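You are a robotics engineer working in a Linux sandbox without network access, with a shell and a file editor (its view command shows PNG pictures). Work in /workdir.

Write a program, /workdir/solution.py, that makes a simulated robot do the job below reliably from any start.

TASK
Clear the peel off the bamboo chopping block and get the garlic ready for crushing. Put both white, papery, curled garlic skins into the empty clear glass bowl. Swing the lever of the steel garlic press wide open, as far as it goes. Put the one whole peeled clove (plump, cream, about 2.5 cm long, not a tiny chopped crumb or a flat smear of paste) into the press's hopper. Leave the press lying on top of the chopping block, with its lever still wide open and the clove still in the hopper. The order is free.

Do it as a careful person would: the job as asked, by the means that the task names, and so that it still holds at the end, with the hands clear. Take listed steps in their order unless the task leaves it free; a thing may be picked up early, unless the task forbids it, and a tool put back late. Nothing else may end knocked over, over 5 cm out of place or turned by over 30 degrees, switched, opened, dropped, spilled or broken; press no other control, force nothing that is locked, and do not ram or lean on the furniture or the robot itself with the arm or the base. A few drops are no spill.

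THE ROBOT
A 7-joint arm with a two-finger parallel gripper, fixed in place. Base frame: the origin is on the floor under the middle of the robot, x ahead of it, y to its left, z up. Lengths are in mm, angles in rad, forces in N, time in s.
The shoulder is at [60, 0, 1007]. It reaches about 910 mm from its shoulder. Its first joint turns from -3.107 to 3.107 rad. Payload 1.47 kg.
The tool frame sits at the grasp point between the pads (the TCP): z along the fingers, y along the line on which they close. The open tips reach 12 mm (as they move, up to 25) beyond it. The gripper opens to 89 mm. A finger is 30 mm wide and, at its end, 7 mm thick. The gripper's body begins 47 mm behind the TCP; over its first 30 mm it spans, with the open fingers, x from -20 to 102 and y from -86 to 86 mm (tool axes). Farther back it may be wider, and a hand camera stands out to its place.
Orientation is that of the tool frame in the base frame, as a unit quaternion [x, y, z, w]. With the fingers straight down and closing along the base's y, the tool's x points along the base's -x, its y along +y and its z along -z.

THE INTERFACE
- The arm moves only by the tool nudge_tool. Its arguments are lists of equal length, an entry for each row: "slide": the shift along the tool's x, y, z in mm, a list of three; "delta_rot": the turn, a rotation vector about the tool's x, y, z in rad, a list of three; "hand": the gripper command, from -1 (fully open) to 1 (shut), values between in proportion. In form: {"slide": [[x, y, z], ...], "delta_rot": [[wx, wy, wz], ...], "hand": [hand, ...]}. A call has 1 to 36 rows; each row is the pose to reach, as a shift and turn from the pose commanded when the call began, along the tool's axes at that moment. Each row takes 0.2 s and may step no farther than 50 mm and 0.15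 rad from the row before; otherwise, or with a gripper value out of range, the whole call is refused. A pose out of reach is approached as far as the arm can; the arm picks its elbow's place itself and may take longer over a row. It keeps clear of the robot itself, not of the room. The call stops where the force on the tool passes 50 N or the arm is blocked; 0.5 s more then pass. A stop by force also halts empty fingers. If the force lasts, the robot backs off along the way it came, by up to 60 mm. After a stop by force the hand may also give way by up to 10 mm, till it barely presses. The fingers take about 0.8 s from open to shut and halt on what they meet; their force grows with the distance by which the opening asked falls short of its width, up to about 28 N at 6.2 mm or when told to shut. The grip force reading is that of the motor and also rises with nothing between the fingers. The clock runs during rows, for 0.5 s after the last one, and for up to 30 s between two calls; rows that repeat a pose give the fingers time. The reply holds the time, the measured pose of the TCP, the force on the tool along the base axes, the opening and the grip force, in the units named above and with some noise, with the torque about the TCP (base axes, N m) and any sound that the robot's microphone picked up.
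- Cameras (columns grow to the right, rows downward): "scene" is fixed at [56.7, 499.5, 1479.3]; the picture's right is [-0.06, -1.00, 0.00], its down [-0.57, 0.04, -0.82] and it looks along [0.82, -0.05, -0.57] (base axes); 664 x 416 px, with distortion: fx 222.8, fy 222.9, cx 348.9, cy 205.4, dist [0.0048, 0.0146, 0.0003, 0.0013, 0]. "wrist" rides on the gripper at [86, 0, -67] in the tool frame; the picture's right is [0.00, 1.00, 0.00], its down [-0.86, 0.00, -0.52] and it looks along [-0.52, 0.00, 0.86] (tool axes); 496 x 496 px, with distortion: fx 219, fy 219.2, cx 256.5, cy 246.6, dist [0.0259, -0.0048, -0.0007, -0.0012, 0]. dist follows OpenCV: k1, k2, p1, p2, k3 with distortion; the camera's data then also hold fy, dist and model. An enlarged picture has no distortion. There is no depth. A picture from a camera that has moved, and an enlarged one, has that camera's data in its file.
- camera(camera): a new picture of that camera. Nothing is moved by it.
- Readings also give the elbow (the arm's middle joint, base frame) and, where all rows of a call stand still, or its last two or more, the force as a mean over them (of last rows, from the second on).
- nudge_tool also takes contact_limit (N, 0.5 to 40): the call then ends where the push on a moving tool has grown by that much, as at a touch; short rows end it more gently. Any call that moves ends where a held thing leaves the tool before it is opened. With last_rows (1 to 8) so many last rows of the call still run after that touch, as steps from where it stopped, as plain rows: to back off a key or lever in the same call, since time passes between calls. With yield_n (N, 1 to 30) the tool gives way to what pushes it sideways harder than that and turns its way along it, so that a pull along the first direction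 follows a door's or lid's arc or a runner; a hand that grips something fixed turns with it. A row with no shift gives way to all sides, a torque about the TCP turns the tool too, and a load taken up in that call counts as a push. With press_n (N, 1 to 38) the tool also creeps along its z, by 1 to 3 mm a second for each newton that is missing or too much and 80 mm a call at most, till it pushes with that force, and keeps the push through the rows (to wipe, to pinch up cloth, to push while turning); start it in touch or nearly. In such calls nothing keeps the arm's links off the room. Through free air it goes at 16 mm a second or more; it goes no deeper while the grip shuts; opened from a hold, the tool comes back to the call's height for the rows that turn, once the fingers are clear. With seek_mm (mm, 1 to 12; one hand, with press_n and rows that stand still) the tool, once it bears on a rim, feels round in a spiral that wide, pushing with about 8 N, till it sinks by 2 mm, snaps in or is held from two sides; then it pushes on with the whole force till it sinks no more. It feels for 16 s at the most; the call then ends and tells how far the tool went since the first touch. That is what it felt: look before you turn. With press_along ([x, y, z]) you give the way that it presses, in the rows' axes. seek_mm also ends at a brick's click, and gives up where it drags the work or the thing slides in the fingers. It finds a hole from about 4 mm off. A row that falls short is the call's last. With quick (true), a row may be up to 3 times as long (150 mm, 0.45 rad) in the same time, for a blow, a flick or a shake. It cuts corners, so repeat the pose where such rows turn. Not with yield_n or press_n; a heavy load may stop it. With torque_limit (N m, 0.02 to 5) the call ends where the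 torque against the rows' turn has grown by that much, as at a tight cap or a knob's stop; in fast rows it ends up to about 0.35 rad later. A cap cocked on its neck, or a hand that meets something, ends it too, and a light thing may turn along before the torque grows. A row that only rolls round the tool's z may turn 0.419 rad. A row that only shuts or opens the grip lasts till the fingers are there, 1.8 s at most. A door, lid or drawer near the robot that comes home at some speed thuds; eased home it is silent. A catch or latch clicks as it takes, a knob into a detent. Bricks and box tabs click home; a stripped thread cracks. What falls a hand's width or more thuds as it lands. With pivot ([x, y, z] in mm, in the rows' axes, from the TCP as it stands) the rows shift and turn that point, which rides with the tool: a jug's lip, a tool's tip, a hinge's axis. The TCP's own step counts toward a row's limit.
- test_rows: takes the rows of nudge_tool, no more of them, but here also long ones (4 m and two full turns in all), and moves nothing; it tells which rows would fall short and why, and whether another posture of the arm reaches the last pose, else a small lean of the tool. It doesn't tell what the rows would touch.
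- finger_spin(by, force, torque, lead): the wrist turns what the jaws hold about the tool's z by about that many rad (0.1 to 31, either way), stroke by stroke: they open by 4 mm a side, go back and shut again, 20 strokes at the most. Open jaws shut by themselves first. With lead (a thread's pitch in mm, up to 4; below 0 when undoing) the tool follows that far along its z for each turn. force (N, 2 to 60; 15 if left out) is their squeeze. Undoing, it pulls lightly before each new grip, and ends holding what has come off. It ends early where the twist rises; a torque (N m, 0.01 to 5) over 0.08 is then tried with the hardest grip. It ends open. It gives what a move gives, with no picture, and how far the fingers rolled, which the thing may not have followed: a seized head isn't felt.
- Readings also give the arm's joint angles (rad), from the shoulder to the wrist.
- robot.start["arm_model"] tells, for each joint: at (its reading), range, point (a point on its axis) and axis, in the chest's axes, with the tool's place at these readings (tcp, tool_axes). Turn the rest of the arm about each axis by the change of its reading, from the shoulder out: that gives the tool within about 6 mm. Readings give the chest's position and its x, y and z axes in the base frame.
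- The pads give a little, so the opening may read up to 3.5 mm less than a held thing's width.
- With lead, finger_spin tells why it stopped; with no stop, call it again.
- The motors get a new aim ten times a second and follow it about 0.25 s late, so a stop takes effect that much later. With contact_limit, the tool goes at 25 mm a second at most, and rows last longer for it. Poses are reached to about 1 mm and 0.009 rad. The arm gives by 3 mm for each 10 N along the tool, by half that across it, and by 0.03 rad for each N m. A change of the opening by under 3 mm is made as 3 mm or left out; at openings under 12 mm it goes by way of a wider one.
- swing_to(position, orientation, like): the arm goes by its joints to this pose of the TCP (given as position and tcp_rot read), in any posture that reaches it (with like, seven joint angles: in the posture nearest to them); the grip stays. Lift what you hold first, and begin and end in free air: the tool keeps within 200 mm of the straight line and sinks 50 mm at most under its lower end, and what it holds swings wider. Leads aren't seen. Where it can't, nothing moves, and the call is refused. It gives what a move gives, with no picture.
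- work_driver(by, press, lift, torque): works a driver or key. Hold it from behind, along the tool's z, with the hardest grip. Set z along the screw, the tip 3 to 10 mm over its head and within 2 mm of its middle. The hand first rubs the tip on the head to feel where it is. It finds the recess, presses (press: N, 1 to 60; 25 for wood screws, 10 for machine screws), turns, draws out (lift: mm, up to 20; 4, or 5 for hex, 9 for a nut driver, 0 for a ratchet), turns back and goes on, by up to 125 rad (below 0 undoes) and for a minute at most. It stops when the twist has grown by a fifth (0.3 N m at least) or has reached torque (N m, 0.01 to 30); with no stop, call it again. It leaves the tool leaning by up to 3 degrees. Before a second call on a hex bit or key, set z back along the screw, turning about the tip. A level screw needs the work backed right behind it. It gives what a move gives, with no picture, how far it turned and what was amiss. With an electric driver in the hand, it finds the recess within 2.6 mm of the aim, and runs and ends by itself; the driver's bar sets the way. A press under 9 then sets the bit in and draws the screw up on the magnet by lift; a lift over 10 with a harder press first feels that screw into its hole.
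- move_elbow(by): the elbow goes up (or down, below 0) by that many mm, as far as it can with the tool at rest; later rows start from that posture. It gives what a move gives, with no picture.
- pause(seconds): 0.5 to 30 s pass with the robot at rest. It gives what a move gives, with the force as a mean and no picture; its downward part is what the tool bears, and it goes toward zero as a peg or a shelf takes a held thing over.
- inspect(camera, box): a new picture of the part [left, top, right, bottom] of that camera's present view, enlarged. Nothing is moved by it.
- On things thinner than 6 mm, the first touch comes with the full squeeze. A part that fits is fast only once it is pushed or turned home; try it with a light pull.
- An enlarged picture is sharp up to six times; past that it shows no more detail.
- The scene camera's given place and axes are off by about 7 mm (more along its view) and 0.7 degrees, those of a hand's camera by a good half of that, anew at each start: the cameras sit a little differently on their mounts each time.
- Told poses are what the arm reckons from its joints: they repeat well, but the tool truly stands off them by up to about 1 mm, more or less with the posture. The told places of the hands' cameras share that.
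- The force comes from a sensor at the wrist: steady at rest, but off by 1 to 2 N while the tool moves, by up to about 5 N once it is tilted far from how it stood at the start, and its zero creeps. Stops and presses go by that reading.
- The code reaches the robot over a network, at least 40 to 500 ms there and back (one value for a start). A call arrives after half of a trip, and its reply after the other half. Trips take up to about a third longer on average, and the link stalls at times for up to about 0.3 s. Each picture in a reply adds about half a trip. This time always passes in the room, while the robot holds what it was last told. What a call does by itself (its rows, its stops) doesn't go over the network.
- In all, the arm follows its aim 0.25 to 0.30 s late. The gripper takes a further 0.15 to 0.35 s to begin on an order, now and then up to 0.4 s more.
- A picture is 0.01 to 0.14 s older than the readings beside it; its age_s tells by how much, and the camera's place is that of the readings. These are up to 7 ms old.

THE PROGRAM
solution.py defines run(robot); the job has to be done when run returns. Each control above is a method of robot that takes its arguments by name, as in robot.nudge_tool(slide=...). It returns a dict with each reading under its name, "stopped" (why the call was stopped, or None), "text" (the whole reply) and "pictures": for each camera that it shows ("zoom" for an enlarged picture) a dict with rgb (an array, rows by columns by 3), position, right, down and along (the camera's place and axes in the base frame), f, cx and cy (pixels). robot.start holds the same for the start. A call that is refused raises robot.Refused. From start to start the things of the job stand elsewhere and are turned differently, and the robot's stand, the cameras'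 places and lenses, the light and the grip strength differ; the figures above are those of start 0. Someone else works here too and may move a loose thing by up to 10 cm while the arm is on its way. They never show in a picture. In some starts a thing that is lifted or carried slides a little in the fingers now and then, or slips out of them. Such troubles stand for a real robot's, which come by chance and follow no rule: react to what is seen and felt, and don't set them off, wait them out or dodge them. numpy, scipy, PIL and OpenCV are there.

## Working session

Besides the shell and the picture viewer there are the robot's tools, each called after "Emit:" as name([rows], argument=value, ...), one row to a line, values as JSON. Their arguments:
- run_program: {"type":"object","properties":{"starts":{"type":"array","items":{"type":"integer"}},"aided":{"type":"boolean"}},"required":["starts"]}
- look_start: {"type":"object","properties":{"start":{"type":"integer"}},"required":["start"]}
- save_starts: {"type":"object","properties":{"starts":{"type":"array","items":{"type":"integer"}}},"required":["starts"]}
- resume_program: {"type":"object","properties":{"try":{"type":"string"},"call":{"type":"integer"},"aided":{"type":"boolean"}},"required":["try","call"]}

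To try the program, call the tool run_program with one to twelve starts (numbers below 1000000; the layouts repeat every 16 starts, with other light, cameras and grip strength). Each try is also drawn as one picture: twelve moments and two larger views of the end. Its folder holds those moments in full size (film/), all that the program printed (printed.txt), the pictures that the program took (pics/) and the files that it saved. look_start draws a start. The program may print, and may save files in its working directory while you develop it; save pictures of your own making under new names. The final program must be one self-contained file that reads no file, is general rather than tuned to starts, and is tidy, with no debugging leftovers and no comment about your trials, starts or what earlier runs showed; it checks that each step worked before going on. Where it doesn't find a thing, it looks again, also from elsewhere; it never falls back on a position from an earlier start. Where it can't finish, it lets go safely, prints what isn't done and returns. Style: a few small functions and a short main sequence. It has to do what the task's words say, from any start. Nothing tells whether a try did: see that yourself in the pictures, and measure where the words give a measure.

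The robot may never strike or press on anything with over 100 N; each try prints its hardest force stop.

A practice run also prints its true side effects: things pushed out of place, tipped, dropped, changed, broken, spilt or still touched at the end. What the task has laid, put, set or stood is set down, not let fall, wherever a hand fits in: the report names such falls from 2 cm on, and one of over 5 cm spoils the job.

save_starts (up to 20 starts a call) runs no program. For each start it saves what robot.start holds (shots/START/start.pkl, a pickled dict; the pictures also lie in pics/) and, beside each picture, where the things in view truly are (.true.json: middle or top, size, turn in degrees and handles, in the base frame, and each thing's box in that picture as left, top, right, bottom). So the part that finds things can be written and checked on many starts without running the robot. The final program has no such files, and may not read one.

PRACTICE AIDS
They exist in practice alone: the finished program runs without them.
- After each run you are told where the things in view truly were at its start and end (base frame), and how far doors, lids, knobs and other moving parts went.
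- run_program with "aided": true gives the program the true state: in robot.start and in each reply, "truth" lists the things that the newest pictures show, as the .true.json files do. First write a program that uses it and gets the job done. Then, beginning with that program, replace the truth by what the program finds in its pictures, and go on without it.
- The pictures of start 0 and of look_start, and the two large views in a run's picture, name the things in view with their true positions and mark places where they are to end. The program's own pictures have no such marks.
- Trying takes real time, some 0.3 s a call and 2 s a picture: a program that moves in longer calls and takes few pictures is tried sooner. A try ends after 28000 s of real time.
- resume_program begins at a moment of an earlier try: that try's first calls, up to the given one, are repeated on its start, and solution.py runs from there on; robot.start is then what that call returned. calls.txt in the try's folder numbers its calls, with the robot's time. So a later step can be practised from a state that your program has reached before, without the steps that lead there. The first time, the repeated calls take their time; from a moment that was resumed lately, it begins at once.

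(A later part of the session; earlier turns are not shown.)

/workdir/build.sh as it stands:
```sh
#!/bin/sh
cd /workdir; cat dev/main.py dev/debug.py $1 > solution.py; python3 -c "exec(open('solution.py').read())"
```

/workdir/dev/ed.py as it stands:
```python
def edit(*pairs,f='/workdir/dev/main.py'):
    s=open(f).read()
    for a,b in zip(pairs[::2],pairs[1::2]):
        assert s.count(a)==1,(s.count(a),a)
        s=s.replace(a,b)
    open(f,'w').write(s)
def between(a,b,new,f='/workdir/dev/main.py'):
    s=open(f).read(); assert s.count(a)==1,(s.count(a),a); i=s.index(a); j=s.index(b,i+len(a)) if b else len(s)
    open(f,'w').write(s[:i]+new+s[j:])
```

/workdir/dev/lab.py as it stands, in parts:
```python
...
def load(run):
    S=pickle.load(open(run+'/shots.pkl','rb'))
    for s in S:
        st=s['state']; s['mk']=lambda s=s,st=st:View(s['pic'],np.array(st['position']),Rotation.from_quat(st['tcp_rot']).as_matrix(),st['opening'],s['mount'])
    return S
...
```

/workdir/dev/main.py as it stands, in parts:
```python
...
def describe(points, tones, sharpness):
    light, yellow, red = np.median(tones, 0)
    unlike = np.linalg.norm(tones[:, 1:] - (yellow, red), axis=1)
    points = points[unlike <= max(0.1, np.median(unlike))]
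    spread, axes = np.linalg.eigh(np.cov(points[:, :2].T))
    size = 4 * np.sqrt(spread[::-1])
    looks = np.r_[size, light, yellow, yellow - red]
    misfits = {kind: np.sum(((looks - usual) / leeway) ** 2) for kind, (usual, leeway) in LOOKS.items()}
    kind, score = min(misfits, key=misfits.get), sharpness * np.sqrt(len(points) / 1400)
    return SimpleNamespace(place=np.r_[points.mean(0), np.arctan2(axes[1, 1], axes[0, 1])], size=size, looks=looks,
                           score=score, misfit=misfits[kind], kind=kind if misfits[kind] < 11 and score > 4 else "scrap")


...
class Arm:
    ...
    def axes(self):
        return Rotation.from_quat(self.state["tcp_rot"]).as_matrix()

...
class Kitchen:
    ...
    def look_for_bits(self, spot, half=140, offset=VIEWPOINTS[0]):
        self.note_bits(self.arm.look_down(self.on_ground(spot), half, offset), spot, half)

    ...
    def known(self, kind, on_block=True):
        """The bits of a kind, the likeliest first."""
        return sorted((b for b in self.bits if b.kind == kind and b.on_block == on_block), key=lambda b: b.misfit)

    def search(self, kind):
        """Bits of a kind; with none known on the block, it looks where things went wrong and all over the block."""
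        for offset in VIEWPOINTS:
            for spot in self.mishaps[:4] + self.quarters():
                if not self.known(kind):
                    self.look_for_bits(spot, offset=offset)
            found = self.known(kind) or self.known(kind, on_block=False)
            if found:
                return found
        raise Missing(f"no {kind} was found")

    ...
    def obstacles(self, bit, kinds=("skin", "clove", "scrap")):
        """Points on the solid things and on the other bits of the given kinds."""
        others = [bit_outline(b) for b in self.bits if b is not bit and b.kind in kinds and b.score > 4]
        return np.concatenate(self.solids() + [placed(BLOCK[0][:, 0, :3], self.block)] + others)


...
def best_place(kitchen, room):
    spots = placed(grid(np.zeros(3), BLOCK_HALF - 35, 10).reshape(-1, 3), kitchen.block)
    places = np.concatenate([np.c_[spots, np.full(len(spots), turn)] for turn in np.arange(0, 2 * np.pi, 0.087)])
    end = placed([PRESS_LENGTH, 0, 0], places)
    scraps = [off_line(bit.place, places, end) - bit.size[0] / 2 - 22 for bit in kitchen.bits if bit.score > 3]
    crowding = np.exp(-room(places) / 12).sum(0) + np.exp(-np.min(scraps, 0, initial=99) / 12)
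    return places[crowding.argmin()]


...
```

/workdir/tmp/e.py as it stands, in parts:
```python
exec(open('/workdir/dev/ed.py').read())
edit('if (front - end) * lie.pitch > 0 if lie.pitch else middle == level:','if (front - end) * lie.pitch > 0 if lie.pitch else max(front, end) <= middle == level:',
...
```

View /workdir/tmp/m.png

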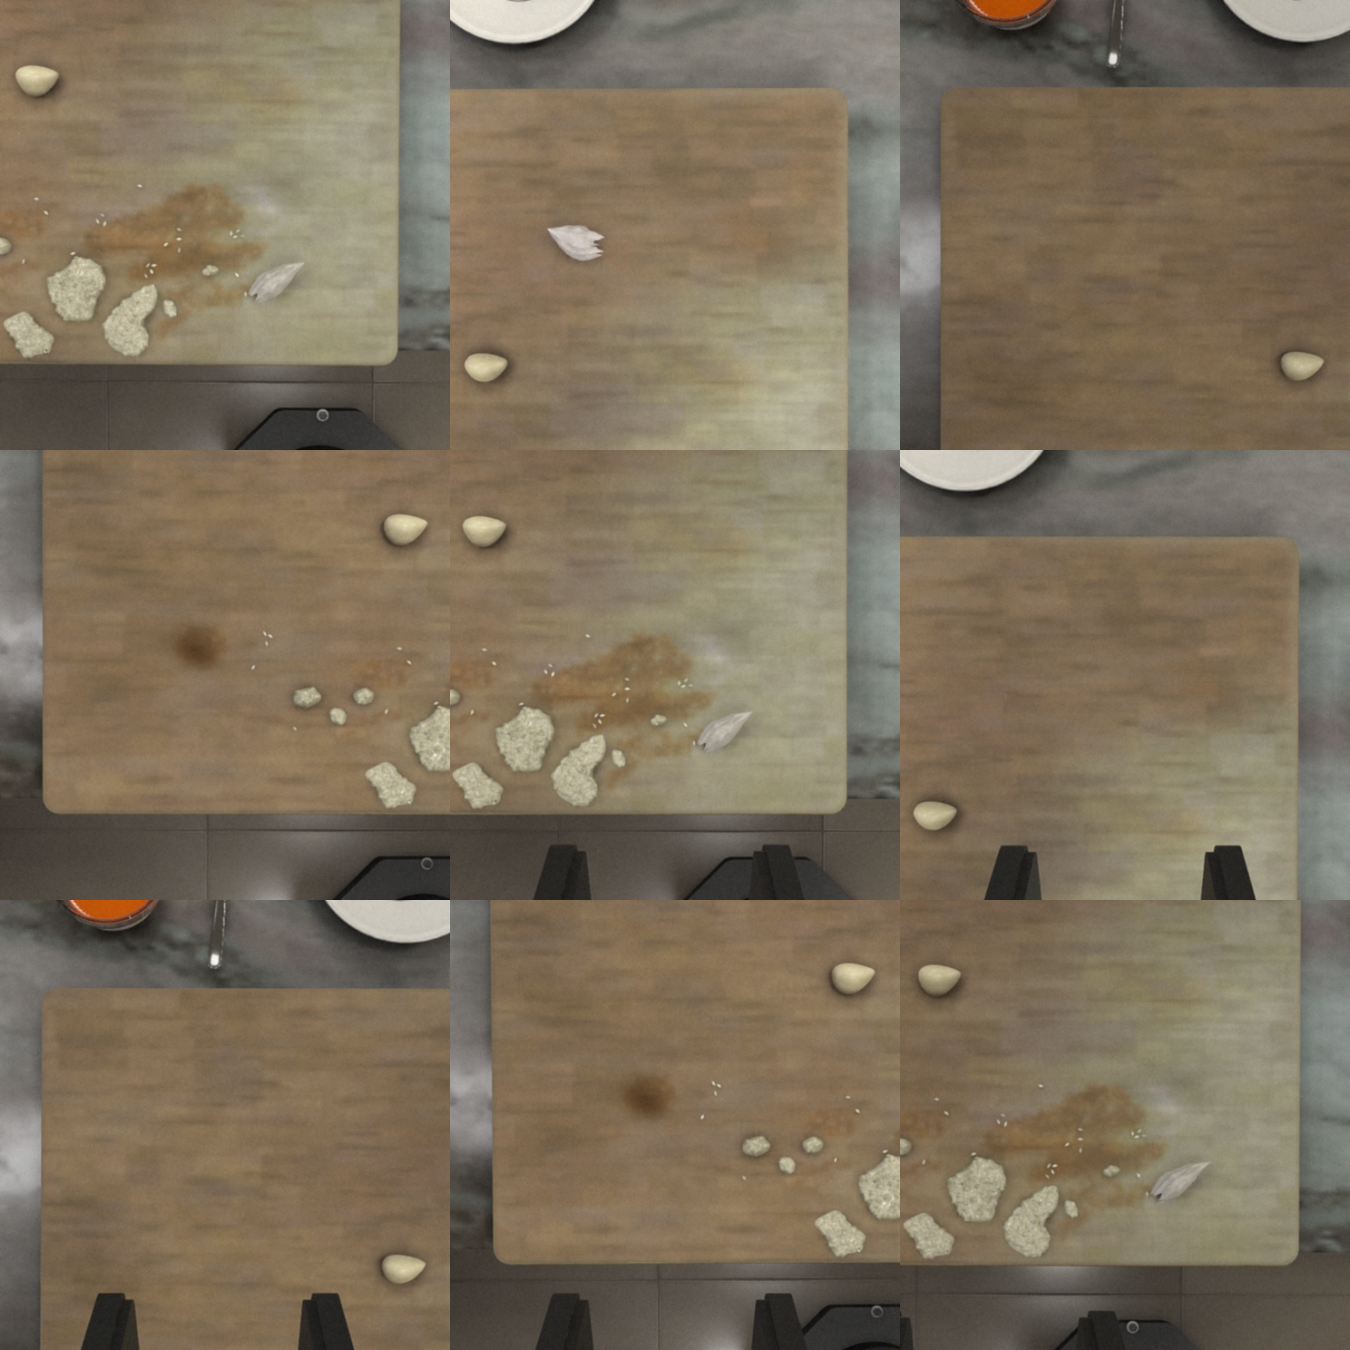

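```bash
cd /workdir && cat tmp/feat.py tmp/cmp.py; nproc; ls runs | wc -l; ls runs | cut -c1-3 | uniq -c
```

```text
exec(open('/workdir/dev/lab.py').read())
from multiprocessing import Pool
import os
def job(r):
    S=load(r); out=[]; first=[s['mk']() for s in S[:4]]
    mount=S[4]['mount']
    for v in first: v.remount(mount); v.hide_hand()
    for n,s in enumerate(S):
        if s['tag'] not in('run','scan_block','straddle','search','rake_closer'): continue
        v=s['mk'](); k=s['kitchen']; half=55 if s['half']==60 else s['half']
        ts=[t for t in s['truth'] if 'centre' in t and 'garlic' in t['name'] and 'press' not in t['name']]
        for level in(k['counter'],k['block'][2]):
            for b in find_bits(v,np.r_[s['point'][:2],level],half,k['wood']):
                on=np.min(BLOCK_HALF-np.abs(relative(b.place[:3],k['block'])[:2]))>0
                if on!=(level==k['block'][2]) or np.abs(b.place[:2]-s['point'][:2]).max()>half-20: continue
                t=min(ts,key=lambda t:apart(b.place,np.array(t['centre']))) if ts else None
                lab=t['name'] if t and apart(b.place,np.array(t['centre']))<12 else ('?' if not s['truth'] else 'none')
                out.append(dict(run=r,n=n,half=s['half'],lab=lab,on=on,x=[0],**b.__dict__))
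    return out
if __name__=='__main__':
    cv2.setNumThreads(1)
    R=sorted(r for r in glob.glob('runs/0*') if r[5:8]>=(sys.argv[1] if sys.argv[1:] else '018') and os.path.exists(r+'/shots.pkl'))
    with Pool(2) as p: O=sum(p.map(job,R),[])
    pickle.dump(O,open('tmp/feat.pkl','wb'))
import pickle,sys,collections,numpy as np
np.set_printoptions(precision=2,suppress=True,linewidth=190)
for f in('tmp/feat_old.pkl','tmp/feat.pkl'):
    O=pickle.load(open(f,'rb')); print(f)
    c=collections.Counter((o['lab'],o['kind'],bool(o['on'])) for o in O if o['kind']!='scrap' or o['lab'] in('garlic skin','peeled garlic clove'))
    for k in sorted(c): print('  ',k,c[k])
for o in O:
    if o['lab']!='?' and o['on'] and (o['kind']=='clove')!=(o['lab']=='peeled garlic clove') or o['lab']!='?' and o['on'] and (o['kind']=='skin')!=(o['lab']=='garlic skin'): print(o['run'][5:],o['n'],o['half'],o['lab'],o['kind'],o['place'][:2].round(),o['looks'],round(o['score'],1),round(o['misfit'],1))
2
122
      1 002
      1 003
      1 004
      1 005
      1 006
      1 007
      2 008
      1 009
      1 010
      6 011
      1 012
      2 013
      4 014
      2 015
      1 016
      1 017
      3 018
      3 019
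      5 020
     10 021
     10 022
      4 023
      3 024
     12 025
      1 026
      1 027
      4 028
      4 029
      2 030
      2 031
      3 032
      4 033
     12 034
     12 035
```

```bash
cd /workdir && cp tmp/feat.pkl tmp/feat_old.pkl && time python3 tmp/feat.py 034 && cp tmp/feat.pkl tmp/feat34.pkl && python3 - <<'E'
import pickle,numpy as np,collections
np.set_printoptions(precision=2,suppress=True,linewidth=190)
O=pickle.load(open('/workdir/tmp/feat_old.pkl','rb'))+pickle.load(open('/workdir/tmp/feat34.pkl','rb'))
print(len(O),collections.Counter(o['lab'] for o in O))
for lab in ('garlic skin','peeled garlic clove','crumb of garlic','garlic paste','none'):
    sc=np.array([o['score'] for o in O if o['lab']==lab and o['on']]); print(lab,len(sc),np.percentile(sc,[0,1,5,25,50,95]))
print('weak true')
for o in O:
    if o['lab'] in('garlic skin','peeled garlic clove') and o['on'] and o['score']<5: print(' ',o['run'][5:],o['n'],o['half'],o['lab'],o['looks'],round(o['score'],1),round(o['misfit'],1))
print('false with misfit<11')
for o in O:
    if o['lab'] not in('garlic skin','peeled garlic clove','?') and o['misfit']<11: print(' ',o['run'][5:],o['n'],o['half'],o['lab'],o['on'],o['place'][:2].round(),o['looks'],round(o['score'],1),round(o['misfit'],1))
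E
```

```text
8457 Counter({'none': 4210, 'garlic paste': 1027, 'peeled garlic clove': 1017, 'crumb of garlic': 953, 'garlic skin': 792, '?': 458})
garlic skin 776 [ 2.61  4.81  6.16 10.42 13.38 21.48]
peeled garlic clove 1017 [ 3.71  8.17  9.18 10.97 13.55 19.06]
crumb of garlic 953 [2.21 2.4  2.92 3.82 4.94 7.4 ]
garlic paste 1027 [ 3.01  3.67  4.92  7.91  9.89 14.57]
none 1239 [ 2.21  2.22  2.31  2.87  4.01 14.1 ]
weak true
  018_start19 7 140 peeled garlic clove [18.86  9.97 -0.04 -0.03  0.04] 3.7 21.3
  020_start20 4 140 garlic skin [32.34 15.31  0.21 -0.21 -0.1 ] 5.0 1.4
  021_start40 11 60 garlic skin [22.58 18.95  0.16 -0.22 -0.13] 4.8 3.9
  025_start1004 4 140 garlic skin [31.76 17.21  0.17 -0.21 -0.08] 4.9 2.5
  025_start1005 4 140 garlic skin [31.74 14.44  0.2  -0.21 -0.09] 4.2 3.0
  034_start2005 4 140 garlic skin [32.31 13.6   0.27 -0.21 -0.09] 4.5 3.5
  035_start2020 4 140 garlic skin [31.37 14.78  0.26 -0.2  -0.09] 4.8 2.9
  035_start2021 4 140 garlic skin [32.35 14.53  0.22 -0.22 -0.1 ] 3.5 1.9
  035_start2021 15 140 garlic skin [32.39 14.4   0.2  -0.22 -0.1 ] 3.5 1.9
  035_start2021 19 140 garlic skin [32.6  14.63  0.11 -0.22 -0.1 ] 3.7 1.6
  035_start2021 23 140 garlic skin [32.83 13.28  0.19 -0.21 -0.1 ] 3.1 3.2
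  035_start2021 27 140 garlic skin [16.63 10.46  0.12 -0.23 -0.11] 2.6 16.0
false with misfit<11
  019_start18 5 140 none False [642.  44.] [34.37 23.75  0.31 -0.24 -0.13] 18.5 6.2
  019_start18 5 140 none False [666. 212.] [29.99 19.43 -0.41 -0.25 -0.12] 2.9 8.2
  019_start18 6 140 none False [669. 362.] [27.74 19.97 -0.28 -0.24 -0.09] 3.0 7.7
  020_start16 4 140 none False [436. 109.] [28.49 12.45 -0.37 -0.2  -0.1 ] 5.9 10.7
  020_start16 6 140 none False [817. 406.] [27.08 18.39 -0.45 -0.24 -0.1 ] 3.2 10.5
  020_start17 7 140 none False [333. 364.] [43.8  14.45 -0.26 -0.22 -0.11] 6.6 10.7
  020_start17 7 140 none False [333. 396.] [42.79 13.92 -0.27 -0.21 -0.11] 5.8 10.7
  020_start20 5 140 none False [669. 121.] [32.5  21.74 -0.38 -0.24 -0.13] 3.1 9.2
  021_start23 7 140 none False [334. 323.] [33.29 11.97 -0.32 -0.22 -0.11] 5.2 9.2
  021_start25 7 140 none False [334. 217.] [31.35 13.61 -0.27 -0.22 -0.11] 9.2 6.0
  021_start25 7 140 none False [334. 243.] [23.1  12.98 -0.3  -0.22 -0.11] 5.7 10.5
  021_start26 4 140 none False [284. -44.] [22.35 13.56 -0.23 -0.21 -0.11] 4.0 9.2
  021_start28 4 140 none False [433.  18.] [24.58 14.06 -0.26 -0.2  -0.11] 5.2 8.1
  021_start30 4 140 none True [393.   5.] [21.97 13.64  0.02 -0.02  0.05] 2.6 9.4
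  021_start32 4 140 none False [432. 161.] [27.91 13.15 -0.39 -0.2  -0.11] 4.7 10.5
  021_start32 7 140 none False [433. 321.] [25.87 13.12 -0.19 -0.22 -0.12] 7.2 6.5
  023_start131 16 140 none False [695. 275.] [33.45 22.57  0.25 -0.25 -0.15] 20.1 5.3
  023_start131 16 140 none False [723. 376.] [20.86 19.19 -0.2  -0.25 -0.11] 2.4 9.1
  023_start131 20 140 none False [330. 242.] [26.92 19.89 -0.33 -0.26 -0.15] 10.5 9.5
  023_start131 28 140 none False [696. 275.] [33.67 22.65  0.3  -0.25 -0.15] 20.8 5.6
  023_start131 28 140 none False [724. 377.] [23.42 17.06 -0.15 -0.25 -0.11] 2.4 5.9
  023_start131 35 140 none False [722. 359.] [28.86 19.83 -0.4  -0.23 -0.09] 3.1 9.7
  023_start131 38 140 none False [336. 218.] [30.52 12.88 -0.28 -0.24 -0.14] 7.5 8.1
  023_start131 40 140 none False [695. 275.] [33.61 22.53  0.23 -0.25 -0.15] 20.1 5.1
  023_start131 51 140 none False [722. 196.] [38.12 17.13 -0.37 -0.24 -0.13] 3.7 8.0
  023_start131 52 140 none False [696. 275.] [33.59 22.64  0.27 -0.25 -0.15] 20.3 5.5
  023_start131 52 140 none False [725. 377.] [20.96 18.51 -0.19 -0.25 -0.11] 2.4 8.6
  023_start131 64 140 none False [696. 275.] [33.52 22.6   0.3  -0.25 -0.15] 20.3 5.7
  023_start131 64 140 none False [723. 365.] [40.46 20.83 -0.2  -0.24 -0.1 ] 4.5 8.0
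  023_start131 76 140 none False [696. 275.] [33.54 22.62  0.24 -0.24 -0.15] 20.6 5.2
  023_start131 86 140 none False [336. 216.] [26.8  12.83 -0.33 -0.24 -0.14] 7.1 9.8
  023_start131 88 140 none False [696. 275.] [33.61 22.58  0.23 -0.25 -0.15] 20.2 5.2
  023_start131 98 140 none False [336. 220.] [30.45 12.98 -0.3  -0.24 -0.14] 6.8 8.1
  023_start131 100 140 none False [695. 275.] [33.6  22.57  0.25 -0.25 -0.15] 20.0 5.3
  023_start131 112 140 none False [696. 274.] [33.55 22.64  0.3  -0.25 -0.15] 21.0 5.6
  023_start131 112 140 none False [723. 398.] [39.35 19.94 -0.23 -0.25 -0.12] 4.0 6.8
  023_start131 112 140 none False [724. 368.] [38.97 22.25 -0.2  -0.24 -0.11] 3.8 8.5
  023_start131 124 140 none False [696. 275.] [33.57 22.51  0.19 -0.25 -0.15] 19.8 5.0
  023_start131 136 140 none False [696. 275.] [33.6  22.5   0.29 -0.25 -0.15] 20.7 5.5
  023_start131 140 140 none False [329. 243.] [27.32 20.45 -0.38 -0.26 -0.15] 10.5 10.9
  023_start131 146 140 none False [336. 223.] [28.92 12.71 -0.35 -0.24 -0.14] 6.2 9.7
  023_start131 148 140 none False [696. 275.] [33.6  22.62  0.26 -0.24 -0.15] 20.7 5.3
  023_start131 159 140 none False [696. 275.] [33.6  22.59  0.33 -0.25 -0.15] 20.8 5.7
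  023_start131 162 140 none False [329. 243.] [27.61 20.26 -0.36 -0.26 -0.15] 10.7 10.2
  023_start131 170 140 none False [696. 275.] [33.61 22.55  0.22 -0.24 -0.15] 20.1 5.0
  023_start131 173 140 none False [329. 242.] [27.65 20.1  -0.33 -0.26 -0.15] 10.9 9.4
  023_start131 179 140 none False [336. 214.] [28.15 13.05 -0.28 -0.24 -0.14] 6.7 8.2
  023_start131 181 140 none False [696. 275.] [33.53 22.59  0.27 -0.25 -0.15] 20.4 5.4
  023_start131 190 140 none False [336. 215.] [25.33 12.89 -0.32 -0.24 -0.14] 7.0 10.4
  023_start131 192 140 none False [696. 275.] [33.48 22.53  0.24 -0.25 -0.15] 19.6 5.2
  023_start131 203 140 none False [696. 275.] [33.55 22.51  0.26 -0.25 -0.15] 20.2 5.3
  023_start131 213 140 none False [724. 199.] [24.69 18.85 -0.45 -0.24 -0.13] 3.1 10.9
  023_start131 214 140 none False [696. 275.] [33.56 22.55  0.23 -0.25 -0.15] 20.1 5.3
  023_start131 225 140 none False [695. 275.] [33.5  22.45  0.25 -0.25 -0.15] 19.8 5.2
  023_start131 225 140 none False [723. 399.] [31.09 19.66 -0.29 -0.25 -0.11] 3.4 5.6
  023_start131 236 140 none False [695. 275.] [33.45 22.54  0.25 -0.25 -0.15] 20.1 5.2
  023_start131 236 140 none False [724. 370.] [36.92 21.05 -0.26 -0.24 -0.11] 3.5 7.2
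  023_start131 246 140 none False [722. 200.] [35.64 16.3  -0.45 -0.24 -0.13] 3.4 9.1
  023_start131 247 140 none False [696. 275.] [33.58 22.58  0.26 -0.25 -0.15] 20.4 5.3
  023_start131 250 140 none False [330. 243.] [27.58 20.21 -0.39 -0.26 -0.15] 11.2 10.9
  023_start131 256 140 none False [336. 219.] [34.63 12.81 -0.31 -0.24 -0.14] 7.7 8.9
  023_start131 258 140 none False [696. 275.] [33.58 22.55  0.22 -0.24 -0.15] 19.8 5.1
  023_start131 269 140 none False [696. 275.] [33.62 22.59  0.28 -0.25 -0.15] 20.7 5.5
  023_start131 269 140 none False [724. 366.] [41.73 20.97 -0.23 -0.24 -0.1 ] 4.3 9.4
  023_start131 269 140 none False [722. 400.] [37.43 17.79 -0.24 -0.25 -0.12] 3.8 5.2
  023_start131 280 140 none False [695. 275.] [33.5  22.53  0.22 -0.25 -0.15] 19.6 5.2
  023_start23 13 140 none False [334. 313.] [35.34 12.22 -0.39 -0.21 -0.11] 5.4 10.9
  023_start23 14 140 none False [334. 152.] [38.57 14.16 -0.4  -0.23 -0.14] 5.8 10.8
  023_start23 17 140 none False [334. 401.] [32.45 13.48 -0.23 -0.24 -0.15] 4.8 7.1
  023_start23 17 140 none False [335. 382.] [25.03 12.87 -0.24 -0.24 -0.15] 4.0 10.0
  023_start23 28 140 none False [722. 276.] [38.27 17.64 -0.4  -0.24 -0.13] 3.9 9.1
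  023_start23 29 140 none False [334. 412.] [35.67 13.93 -0.34 -0.24 -0.15] 4.5 9.1
  023_start23 29 140 none False [334. 438.] [28.9  13.1  -0.31 -0.24 -0.15] 3.7 9.3
  023_start23 41 140 none False [334. 346.] [31.51 13.12 -0.31 -0.24 -0.15] 4.6 8.9
  023_start23 53 140 none False [334. 430.] [35.09 13.13 -0.26 -0.24 -0.15] 4.4 8.2
  023_start23 60 140 none False [334. 322.] [35.59 11.44 -0.32 -0.21 -0.11] 5.3 10.5
  023_start23 65 140 none False [334. 382.] [39.97 14.01 -0.28 -0.24 -0.15] 6.1 10.0
  023_start23 65 140 none False [334. 402.] [24.02 13.19 -0.27 -0.25 -0.15] 3.8 10.9
  023_start23 89 140 none False [334. 346.] [34.94 13.15 -0.32 -0.24 -0.15] 4.6 9.3
  023_start23 95 140 none False [713. 414.] [36.19 17.28 -0.26 -0.24 -0.11] 3.2 5.2
  023_start23 101 140 none False [334. 380.] [37.67 13.39 -0.13 -0.24 -0.15] 4.9 6.9
  023_start23 101 140 none False [334. 283.] [32.15 13.19 -0.27 -0.24 -0.15] 4.7 7.7
  023_start23 101 140 none False [334. 356.] [28.88 13.13 -0.16 -0.25 -0.15] 4.1 6.8
  023_start23 101 140 none False [334. 266.] [25.91 13.28 -0.31 -0.23 -0.14] 3.5 9.6
  023_start23 122 140 none False [334. 154.] [30.64 13.25 -0.37 -0.24 -0.14] 4.3 9.6
  023_start23 122 140 none False [334. 211.] [31.67 13.14 -0.28 -0.24 -0.15] 4.3 8.1
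  023_start23 122 140 none True [392. 155.] [22.39 14.23  0.03 -0.02  0.05] 2.5 8.7
  023_start23 125 140 none False [334. 425.] [38.57 13.12 -0.31 -0.24 -0.15] 4.7 10.6
  023_start23 131 140 none False [719. 407.] [33.46 21.29 -0.43 -0.23 -0.09] 3.8 10.9
  023_start23 137 140 none False [334. 272.] [34.11 14.13 -0.44 -0.23 -0.14] 4.8 10.5
  023_start23 148 140 none False [720. 452.] [27.77 17.82 -0.22 -0.25 -0.12] 2.6 4.4
  023_start23 151 140 none False [328. 293.] [28.26 20.82 -0.34 -0.26 -0.15] 8.5 10.3
  023_start23 157 140 none False [334. 265.] [24.03 13.37 -0.28 -0.24 -0.15] 3.7 10.7
  023_start23 168 140 none False [334. 209.] [34.43 13.21 -0.35 -0.24 -0.15] 5.0 9.7
  023_start23 169 140 none False [721. 247.] [30.41 18.26 -0.43 -0.24 -0.13] 3.3 8.0
  023_start23 177 140 none False [334. 321.] [37.86 11.83 -0.33 -0.22 -0.11] 5.8 10.8
  023_start23 179 140 none False [334. 272.] [38.96 13.3  -0.26 -0.24 -0.15] 5.1 9.6
  023_start23 179 140 none False [334. 210.] [33.83 13.18 -0.32 -0.24 -0.15] 4.7 8.9
  023_start23 182 140 none False [334. 347.] [33.8  13.23 -0.35 -0.24 -0.15] 4.4 9.9
  023_start23 190 140 none False [334. 220.] [25.87 13.28 -0.3  -0.24 -0.15] 4.1 9.9
  023_start23 190 140 none True [392. 156.] [23.75 14.67 -0.01 -0.01  0.05] 2.6 9.3
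  023_start23 209 140 none False [720. 411.] [30.22 20.67 -0.45 -0.24 -0.1 ] 2.8 10.7
  023_start23 248 140 none False [334. 393.] [36.6  13.22 -0.29 -0.24 -0.15] 4.6 9.1
  023_start23 256 140 none False [334. 210.] [35.95 13.39 -0.31 -0.24 -0.14] 5.2 8.9
  023_start23 256 140 none False [334. 266.] [27.88 13.86 -0.24 -0.24 -0.15] 4.8 7.3
  023_start23 256 140 none True [392. 156.] [23.99 14.71  0.01 -0.01  0.05] 2.6 8.6
  023_start23 259 140 none False [334. 459.] [40.54 14.04 -0.2  -0.25 -0.15] 5.2 9.3
  023_start23 265 140 none False [334. 346.] [27.61 11.8  -0.35 -0.2  -0.11] 4.6 11.0
  023_start23 267 140 none False [334. 270.] [35.44 13.71 -0.29 -0.24 -0.15] 5.2 8.4
  023_start23 267 140 none True [392. 155.] [24.42 14.83 -0.05 -0.01  0.05] 2.7 10.6
  023_start23 272 140 none False [328. 293.] [28.03 19.8  -0.37 -0.26 -0.15] 6.7 10.6
  023_start23 276 140 none False [334. 317.] [30.43 11.73 -0.34 -0.21 -0.11] 5.0 10.0
  023_start23 276 140 none False [334. 344.] [30.85 12.06 -0.37 -0.2  -0.11] 4.7 10.5
  023_start23 278 140 none False [334. 212.] [41.   13.8  -0.29 -0.24 -0.15] 6.2 10.8
  023_start26 4 140 none False [284. -49.] [37.91 14.08 -0.26 -0.2  -0.1 ] 6.2 7.4
  023_start26 6 140 none False [671. 260.] [30.23 22.07 -0.35 -0.24 -0.09] 3.4 10.5
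  023_start26 10 140 none False [284. -47.] [30.08 13.94 -0.25 -0.21 -0.11] 5.0 5.9
  023_start26 20 140 none False [276. 142.] [29.52 22.24 -0.27 -0.27 -0.15] 9.8 10.9
  023_start26 35 140 none False [-41.  20.] [29.81 23.11  0.15 -0.29 -0.14] 17.3 8.8
  023_start26 38 140 none False [-50.  25.] [30.62 23.79  0.07 -0.29 -0.14] 16.0 10.0
  023_start26 48 140 none False [-54.  28.] [31.04 24.24  0.19 -0.29 -0.14] 15.8 10.3
  023_start28 4 140 none False [434.  20.] [33.03 13.76 -0.26 -0.2  -0.11] 6.4 6.4
  023_start28 16 140 none False [822. 316.] [33.99 21.57 -0.29 -0.24 -0.1 ] 3.5 7.7
  023_start28 21 140 none False [433.  27.] [32.34 14.25 -0.33 -0.2  -0.11] 6.4 7.1
  023_start28 28 140 none False [823. 316.] [33.02 22.4  -0.27 -0.24 -0.1 ] 3.6 8.2
  023_start28 40 140 none False [822. 317.] [34.15 21.76 -0.28 -0.24 -0.1 ] 3.7 7.6
  023_start28 52 140 none False [822. 318.] [31.53 17.68 -0.26 -0.24 -0.1 ] 3.0 4.8
  023_start28 64 140 none False [822. 318.] [33.54 19.05 -0.27 -0.24 -0.1 ] 3.4 5.2
  023_start28 69 140 none False [433.  44.] [29.05 13.67 -0.44 -0.2  -0.11] 5.8 10.5
  023_start28 72 140 none False [433. 217.] [36.36 12.95 -0.39 -0.2  -0.11] 7.4 10.4
  023_start28 76 140 none False [823. 311.] [22.9  19.2  -0.34 -0.23 -0.09] 2.6 10.3
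  023_start28 83 140 none False [824. 317.] [27.39 16.86 -0.43 -0.23 -0.09] 2.8 10.2
  023_start28 88 140 none False [823. 311.] [21.73 20.42 -0.24 -0.23 -0.1 ] 2.7 9.9
  023_start28 88 140 none False [823. 325.] [19.51 17.87 -0.19 -0.24 -0.1 ] 2.3 9.9
  023_start28 93 140 none False [434.  19.] [38.43 13.36 -0.32 -0.19 -0.11] 6.7 9.8
  023_start28 105 140 none False [433.  13.] [37.83 14.37 -0.3  -0.19 -0.1 ] 6.7 8.3
  023_start28 112 140 none False [822. 318.] [36.5  20.01 -0.28 -0.24 -0.1 ] 3.6 6.9
  023_start28 112 140 none False [821. 357.] [21.08 19.34 -0.32 -0.24 -0.12] 2.7 10.5
  023_start28 129 140 none False [433.   7.] [38.74 14.33 -0.36 -0.19 -0.1 ] 6.7 10.2
  023_start28 129 140 none False [433.  34.] [22.92 13.44 -0.32 -0.2  -0.11] 4.7 10.7
  023_start28 136 140 none False [822. 323.] [21.8  16.02 -0.18 -0.24 -0.1 ] 2.3 8.0
  023_start28 143 140 none False [824. 316.] [28.05 16.5  -0.41 -0.23 -0.09] 2.9 9.4
  023_start28 148 140 none False [823. 318.] [34.59 21.3  -0.31 -0.24 -0.1 ] 3.8 7.9
  023_start28 154 140 none False [814. 332.] [33.06 18.49 -0.39 -0.24 -0.13] 3.4 7.3
  023_start28 159 140 none False [822. 324.] [21.32 16.62 -0.23 -0.24 -0.1 ] 2.4 8.9
  023_start28 181 140 none False [823. 312.] [39.99 22.05 -0.17 -0.24 -0.1 ] 5.1 8.6
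  023_start28 185 140 none False [433.  27.] [36.75 14.18 -0.33 -0.2  -0.11] 6.8 8.2
  023_start28 192 140 none False [821. 324.] [22.16 17.17 -0.23 -0.24 -0.1 ] 2.5 8.1
  023_start28 214 140 none False [821. 355.] [20.38 15.2  -0.29 -0.24 -0.11] 2.3 10.9
  023_start28 218 140 none True [493.  56.] [22.28 14.09 -0.08 -0.01  0.05] 3.0 10.7
  023_start28 225 140 none False [822. 311.] [23.6  19.88 -0.34 -0.23 -0.09] 2.8 10.2
  023_start28 236 140 none False [822. 324.] [20.98 18.33 -0.18 -0.24 -0.1 ] 2.6 8.4
  023_start28 247 140 none False [822. 317.] [32.85 20.52 -0.26 -0.24 -0.1 ] 3.7 5.9
  023_start28 258 140 none False [822. 317.] [36.75 23.01 -0.32 -0.24 -0.1 ] 3.7 10.9
  023_start28 262 140 none False [433.  23.] [33.67 13.87 -0.31 -0.2  -0.11] 6.5 7.3
  023_start28 262 140 none False [433.  43.] [26.28 13.53 -0.37 -0.2  -0.11] 5.3 9.9
  023_start28 269 140 none False [823. 325.] [21.51 17.21 -0.23 -0.24 -0.1 ] 2.4 8.7
  023_start28 269 140 none False [824. 311.] [22.99 18.22 -0.28 -0.23 -0.1 ] 2.4 8.6
  023_start28 280 140 none False [824. 314.] [41.71 20.05 -0.27 -0.24 -0.1 ] 4.2 9.7
  024_start23 7 140 none False [334. 322.] [25.73 12.18 -0.31 -0.22 -0.11] 4.2 10.2
  024_start23 30 140 none True [393. 153.] [22.96 14.46  0.05 -0.01  0.05] 2.7 9.5
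  025_start1000 4 140 none True [543. 155.] [22.08 14.1   0.05 -0.02  0.05] 3.1 8.8
  025_start1000 6 140 none False [872. 410.] [25.33 17.31 -0.38 -0.23 -0.08] 2.5 10.3
  025_start1001 4 140 none True [394.  57.] [22.23 14.04  0.08 -0.02  0.05] 2.6 7.8
  025_start1001 7 140 none False [334. 216.] [30.31 12.4  -0.3  -0.23 -0.12] 5.9 8.1
  025_start1004 4 140 none False [434.  34.] [30.32 13.99 -0.32 -0.22 -0.12] 4.5 6.7
  025_start1005 7 140 none False [335. 325.] [39.69 13.32 -0.21 -0.22 -0.11] 5.5 7.6
  025_start1005 7 140 none False [335. 354.] [28.45 12.71 -0.33 -0.2  -0.1 ] 3.8 9.5
  025_start1006 6 140 none False [723. 267.] [33.8  20.93 -0.36 -0.24 -0.09] 3.3 8.9
  025_start1006 35 140 none True [394.   6.] [22.94 14.34 -0.03 -0.02  0.05] 2.6 9.2
  025_start1006 38 140 none True [527. 253.] [27.46 14.38 -0.35 -0.23 -0.12] 7.2 7.8
  025_start1006 44 140 none True [529. 242.] [22.39 19.27 -0.33 -0.2  -0.11] 5.6 10.1
  025_start1006 46 140 none False [ 366. -476.] [27.27 18.03  0.17 -0.27 -0.12] 3.2 2.7
  025_start1006 49 140 none True [519. 250.] [29.2  16.34 -0.31 -0.24 -0.12] 10.1 5.6
  025_start1006 52 140 none False [ 344. -371.] [39.61 24.    0.04 -0.2  -0.1 ] 19.2 8.6
  025_start1006 53 140 none True [384.  58.] [23.62 16.56  0.06 -0.1   0.  ] 7.2 9.5
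  025_start1006 59 140 none False [335. -64.] [32.08 13.29 -0.27 -0.17 -0.09] 4.5 9.7
  025_start1006 59 140 none True [395.   6.] [21.04 14.24  0.05 -0.02  0.05] 2.6 8.2
  025_start1006 59 140 none True [367.  49.] [19.07 17.54 -0.05 -0.01  0.02] 2.5 9.6
  025_start1006 62 140 none True [527. 253.] [27.45 14.32 -0.28 -0.22 -0.12] 7.2 6.3
  025_start1006 63 140 none True [399.  10.] [32.68 18.7   0.06 -0.04  0.03] 5.8 5.0
  025_start1006 72 140 none True [394.   6.] [23.58 14.76 -0.02 -0.01  0.05] 2.6 8.7
  025_start1006 75 140 none True [527. 254.] [27.92 14.5  -0.19 -0.22 -0.12] 7.6 4.5
  025_start1006 76 140 none True [399.   9.] [30.86 20.65  0.01 -0.03  0.04] 5.6 5.3
  025_start1006 80 140 none True [507. 228.] [33.49 19.12 -0.38 -0.22 -0.11] 13.6 7.1
  025_start1007 25 140 none False [575.   1.] [22.75 14.4  -0.3  -0.25 -0.15] 3.7 10.8
  025_start1007 31 140 none False [675. -78.] [24.73 13.47 -0.21 -0.26 -0.09] 5.9 9.6
  025_start1007 43 140 none False [652. -76.] [22.95 12.89 -0.16 -0.26 -0.1 ] 9.5 9.9
  025_start1009 4 140 none False [334. 160.] [25.08 13.64 -0.34 -0.22 -0.12] 4.3 9.2
  025_start1009 6 140 none False [715. 456.] [26.21 16.81 -0.42 -0.24 -0.09] 2.8 10.4
  025_start1010 5 140 none False [642.  43.] [34.18 23.6   0.21 -0.24 -0.14] 20.4 5.6
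  034_start2002 5 140 none False [646.  43.] [35.08 23.87  0.31 -0.23 -0.13] 21.9 6.5
  035_start2015 26 90 none True [535. 344.] [43.11 20.    0.23 -0.27 -0.13] 18.7 8.2
  035_start2019 19 140 none False [ 572. -172.] [33.27 14.02  0.06 -0.27 -0.12] 17.7 3.6
real	0m44.081s
user	1m15.215s
sys	0m2.820s
```

```bash
cd /workdir && python3 - <<'E'
import pickle,numpy as np,collections
import matplotlib; matplotlib.use('Agg')
E
python3 - <<'E'
import pickle,numpy as np,collections
np.set_printoptions(precision=2,suppress=True,linewidth=190)
O=pickle.load(open('/workdir/tmp/feat34.pkl','rb'))
for lab in ('crumb of garlic','garlic paste','none'):
  for lo,hi in((2.2,3),(3,99)):
    X=np.array([o['looks'] for o in O if o['lab']==lab and o['on'] and lo<o['score']<hi])
    if len(X): print(lab,lo,len(X),*[np.percentile(X[:,k],[5,50,95]) for k in range(5)])
# per run: crumbs seen in first four looks
for r in sorted({o['run'] for o in O}):
    C=[o for o in O if o['run']==r and o['n']<8 and o['lab']=='crumb of garlic']
    N=[o for o in O if o['run']==r and o['n']<8 and o['lab']=='none' and o['on']]
    print(r[5:],sorted(round(float(o['score']),1) for o in C),'| none',sorted(round(float(o['score']),1) for o in N))
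E
```

```text
crumb of garlic 2.2 8 [10.43 12.11 19.01] [ 8.39  9.55 14.35] [-0.13  0.03  0.19] [-0.12 -0.1   0.03] [-0.01 -0.    0.06]
crumb of garlic 3 106 [ 9.29 12.31 17.72] [ 8.4  10.59 13.1 ] [-0.05  0.06  0.2 ] [-0.11 -0.09 -0.07] [-0.02 -0.01  0.02]
garlic paste 3 105 [31.47 39.92 51.57] [20.88 26.77 33.28] [0.08 0.24 0.33] [-0.13 -0.12 -0.11] [-0.02 -0.01 -0.  ]
none 2.2 12 [ 9.11 14.31 19.7 ] [ 6.62  8.13 12.17] [-0.76 -0.51 -0.09] [-0.21 -0.17  0.16] [-0.07 -0.06  0.1 ]
none 3 64 [  9.41  22.78 103.25] [ 7.37 11.93 43.86] [-0.69 -0.21  0.29] [-0.27 -0.12  0.12] [-0.13 -0.05  0.1 ]
034_start2000 [3.1, 3.4, 4.1] | none []
034_start2001 [3.6, 6.3, 6.3, 7.9] | none [2.3, 3.2]
034_start2002 [3.6, 3.9, 5.6, 5.7, 7.1] | none [3.2, 3.2, 4.0, 4.3, 9.5, 17.1]
034_start2003 [3.1, 5.0, 5.2, 6.3] | none [3.2, 3.7]
034_start2004 [3.0, 4.9, 4.9, 6.7] | none [2.9, 3.2, 14.2]
034_start2005 [4.8, 5.0, 5.9] | none [2.8, 3.5, 14.7]
034_start2006 [3.0, 3.1, 4.8, 5.0, 6.1] | none [2.3, 19.8]
034_start2007 [2.6, 3.6, 5.5, 5.5, 6.8] | none [3.2, 10.5, 10.8]
034_start2008 [4.6, 6.9, 7.5, 8.9] | none [2.3, 2.6, 3.3, 4.2, 4.5, 24.1]
034_start2009 [3.1, 3.6, 6.9, 7.0, 8.1] | none [3.3, 3.8, 4.8]
034_start2010 [3.0, 3.5, 5.9, 5.9, 7.0] | none [3.0, 3.7, 3.8, 17.4]
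034_start2011 [2.9, 3.1, 3.6] | none []
035_start2012 [2.6, 5.6, 5.7, 6.7] | none [3.0, 3.7]
035_start2013 [5.3, 5.3, 6.4] | none [2.9, 3.3]
035_start2014 [4.8, 5.0, 6.0] | none [3.2, 3.4, 3.5]
035_start2015 [3.2, 3.3, 4.4, 5.0, 5.8] | none [2.7, 3.6]
035_start2016 [3.4, 4.9, 5.2, 6.1] | none [3.6]
035_start2017 [2.9, 4.1, 4.4, 5.5] | none [4.2]
035_start2018 [5.7, 6.0, 7.6] | none [3.1, 4.1, 4.5, 12.6]
035_start2019 [2.5, 3.7, 3.8, 4.5] | none [7.1]
035_start2020 [3.5, 3.8, 4.5] | none [3.7]
035_start2021 [3.4, 3.4, 4.2] | none [4.1, 6.9, 12.8]
035_start2022 [3.6, 6.0, 6.2, 7.7] | none [3.2, 3.2, 24.8]
035_start2023 [3.0, 5.7, 6.0, 7.2] | none [3.1, 3.6, 3.6]Traceback (most recent call last):
  File "<stdin>", line 2, in <module>
ModuleNotFoundError: No module named 'matplotlib'
```

```bash
cd /workdir && python3 - <<'E'
exec(open('/workdir/dev/ed.py').read())
edit("""    return SimpleNamespace(place=np.r_[points.mean(0), np.arctan2(axes[1, 1], axes[0, 1])], size=size, looks=looks,
                           score=score, misfit=misfits[kind], kind=kind if misfits[kind] < 11 and score > 4 else "scrap")
""","""    likely = misfits[kind] < min(11, 5 * (score - 2.2))
    return SimpleNamespace(place=np.r_[points.mean(0), np.arctan2(axes[1, 1], axes[0, 1])], size=size, looks=looks,
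                           score=score, misfit=misfits[kind], kind=kind if likely else "scrap")
""",
" - 22 for bit in kitchen.bits if bit.score > 3]"," - 22 for bit in kitchen.bits]",
'''        """Bits of a kind; with none known on the block, it looks where things went wrong and all over the block."""
''','''        """Bits of a kind; with none known, it looks where things went wrong, all over the block and at scraps."""
''',
"""                    self.look_for_bits(spot, offset=offset)
""","""                    self.look_for_bits(spot, offset=offset)
            for scrap in self.known("scrap")[:2]:
                if not self.known(kind):
                    self.look_for_bits(scrap.place, 70, offset)
""",
"if b is not bit and b.kind in kinds and b.score > 4]","if b is not bit and b.kind in kinds and b.score > 3]")
E
grep -n "score > [0-9]" dev/main.py; grep -v "   bit" runs/035_start2019/log.txt | cut -c1-150 | sed -n 1,45p; grep "   bit" runs/035_start2015/log.txt | tail -5
```

```text
393:        if bit.score > 2.2 and all(apart(bit.place, other.place) > 14 for other in bits):
595:        return found.score > 0.25
620:        seen = found.score > 0.55 and abs(within - around) < 0.4
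640:        area = sum(b.size.prod() for b in bits if apart(b.place, floor) < 42 and b.score > 4 and b.looks[4] < -0.05)
665:                if apart(placed(middle, found.place), spot) < 30 and found.score > 0.42:
756:        others = [bit_outline(b) for b in self.bits if b is not bit and b.kind in kinds and b.score > 3]
block [517.75 223.5  924.9   -0.  ] score 0.45 mount [ 8.533  0.09  -0.964 -0.009  0.005  0.001] [[518.0, 224.0, 923.0]]
   bowl [ 626. -132.  882.] 0.85 [-1.  0.]
   in bowl 0 true 0
[48s #28] straddle
   lower -1.5 [675.4 281.1 923.4] lean 0.1 q7 -0.382 open 32.8 0.2
   pinch 16.7 20.0 9.9 z 923.8
[75s #43] lay_in_bowl
      STOP row 12: the held thing left the tool; the command [650.  -0. 981.] 14.5 0.0
Setback: what was carried slipped out.
      ~garlic skin now (654.0, 41.0, 929.0) [(40.0, 0)]
   bowl [ 626. -132.  882.] 0.86 [-0.8  0. ]
   in bowl 0 true 0
[87s #51] straddle
   lower -1.9 [562.3 231.8 923. ] lean 0.0 q7 0.838 open 33.2 0.4
   pinch 10.5 15.2 12.2 z 923.6
[115s #68] lay_in_bowl
      ~garlic skin now (637.0, -134.0, 965.0) [(-7.0, 5)]
   there? True 0.74 [ 1.   -0.5   0.    0.05] [ 0.2 -0.5]
      STOP row 4: the held thing left the tool; the commande [ 640. -134.  952.] 8.8 0.0
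   lower 40.0 [ 639.7 -134.4  926.9] lean 0.1 q7 -0.061 open 8.8 0.0
Setback: what was carried slipped out.
      ~garlic skin now (615.0, -132.0, 893.0) [(-43.0, 0)]
   bowl [ 626. -132.  882.] 0.86 [-0.8  0. ]
   in bowl 1 true 1
[138s #85] straddle
   lower -1.5 [656.7  41.4 923.4] lean 0.3 q7 -0.335 open 33.2 0.0
   pinch 16.7 20.0 10.7 z 923.8
[161s #100] lay_in_bowl
      ~garlic skin now (610.0, -129.0, 962.0) [(5.0, 1)]
   there? True 0.76 [ 1.    0.    0.   -0.11] [0.2 0. ]
   lower 12.8 [ 613.4 -129.5  899.7] lean 0.2 q7 -0.04 open 20.0 10.4
      ~garlic skin now (603.0, -134.0, 894.0) [(-14.0, 40)]
      ~garlic skin now (621.0, -134.0, 893.0) [(-51.0, 0)]
   bowl [ 626. -132.  882.] 0.86 [-1.  0.]
   in bowl 2 true 2
      REFUSED swing_to it found no way there; nothing moved
   press [ 520.86 -186.88  881.9     3.07] 0.49 0.3 lie 0 0 lever 0 loaded False err [ 2.2 -0.9] 0.1deg true lever -0.0 tilt 0
[188s #114] move_press [467.88 383.54 924.9    5.48]
   there? True 0.6 [ 1.5  -1.    0.   -0.01] err [ 0.6 -0.2] -0.3deg true lever -0.0 tilt 0
   lower 1.1 [488.9 360.8 932. ] lean 0.3 q7 -1.506 open 34.0 21.8
      ~garlic press now (528.0, 321.0, 944.0) [(-46.0, 0)]
   press [466.38 383.35 924.9    5.48] 0.64 0.54 lie 0 0 lever 0 loaded False err [ 0.8 -1.6] 0.0deg true lever -0.0 tilt 0
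[233s #129] swing_lever
   there? True 0.52 [ 2.25 -1.75  0.    0.01] err [ 3.6 -1. ] 0.5deg true lever -0.0 tilt 0
      STOP row 17: the held thing left the tool; the command [ 465.  383. 1110.] 0.0 16.3
   bit skin [605. 238. 923.] [32.16 15.31  0.07 -0.19 -0.08] sc 19.8 mf 3.9  skin [ 2.4 -2. ] -7
   bit skin [523. 351. 923.] [30.23 18.91  0.24 -0.24 -0.13] sc 19.4 mf 1.1  skin [-0.5 -0.9] -13
   bit skin [524. 352. 923.] [31.95 18.4   0.08 -0.24 -0.13] sc 23.3 mf 0.7  skin [0.5 0.2] -18
   bit clove [519. 274. 923.] [26.76 19.77  0.13 -0.04  0.04] sc 15.0 mf 1.1 clove [ 0.8 -0.1] -1
   bit clove [519. 274. 923.] [28.62 18.82 -0.   -0.02  0.05] sc 17.2 mf 4.8 clove [ 1.  -0.3] -1
```

```bash
cd /workdir && ./build.sh
```

```text
(no output)
```

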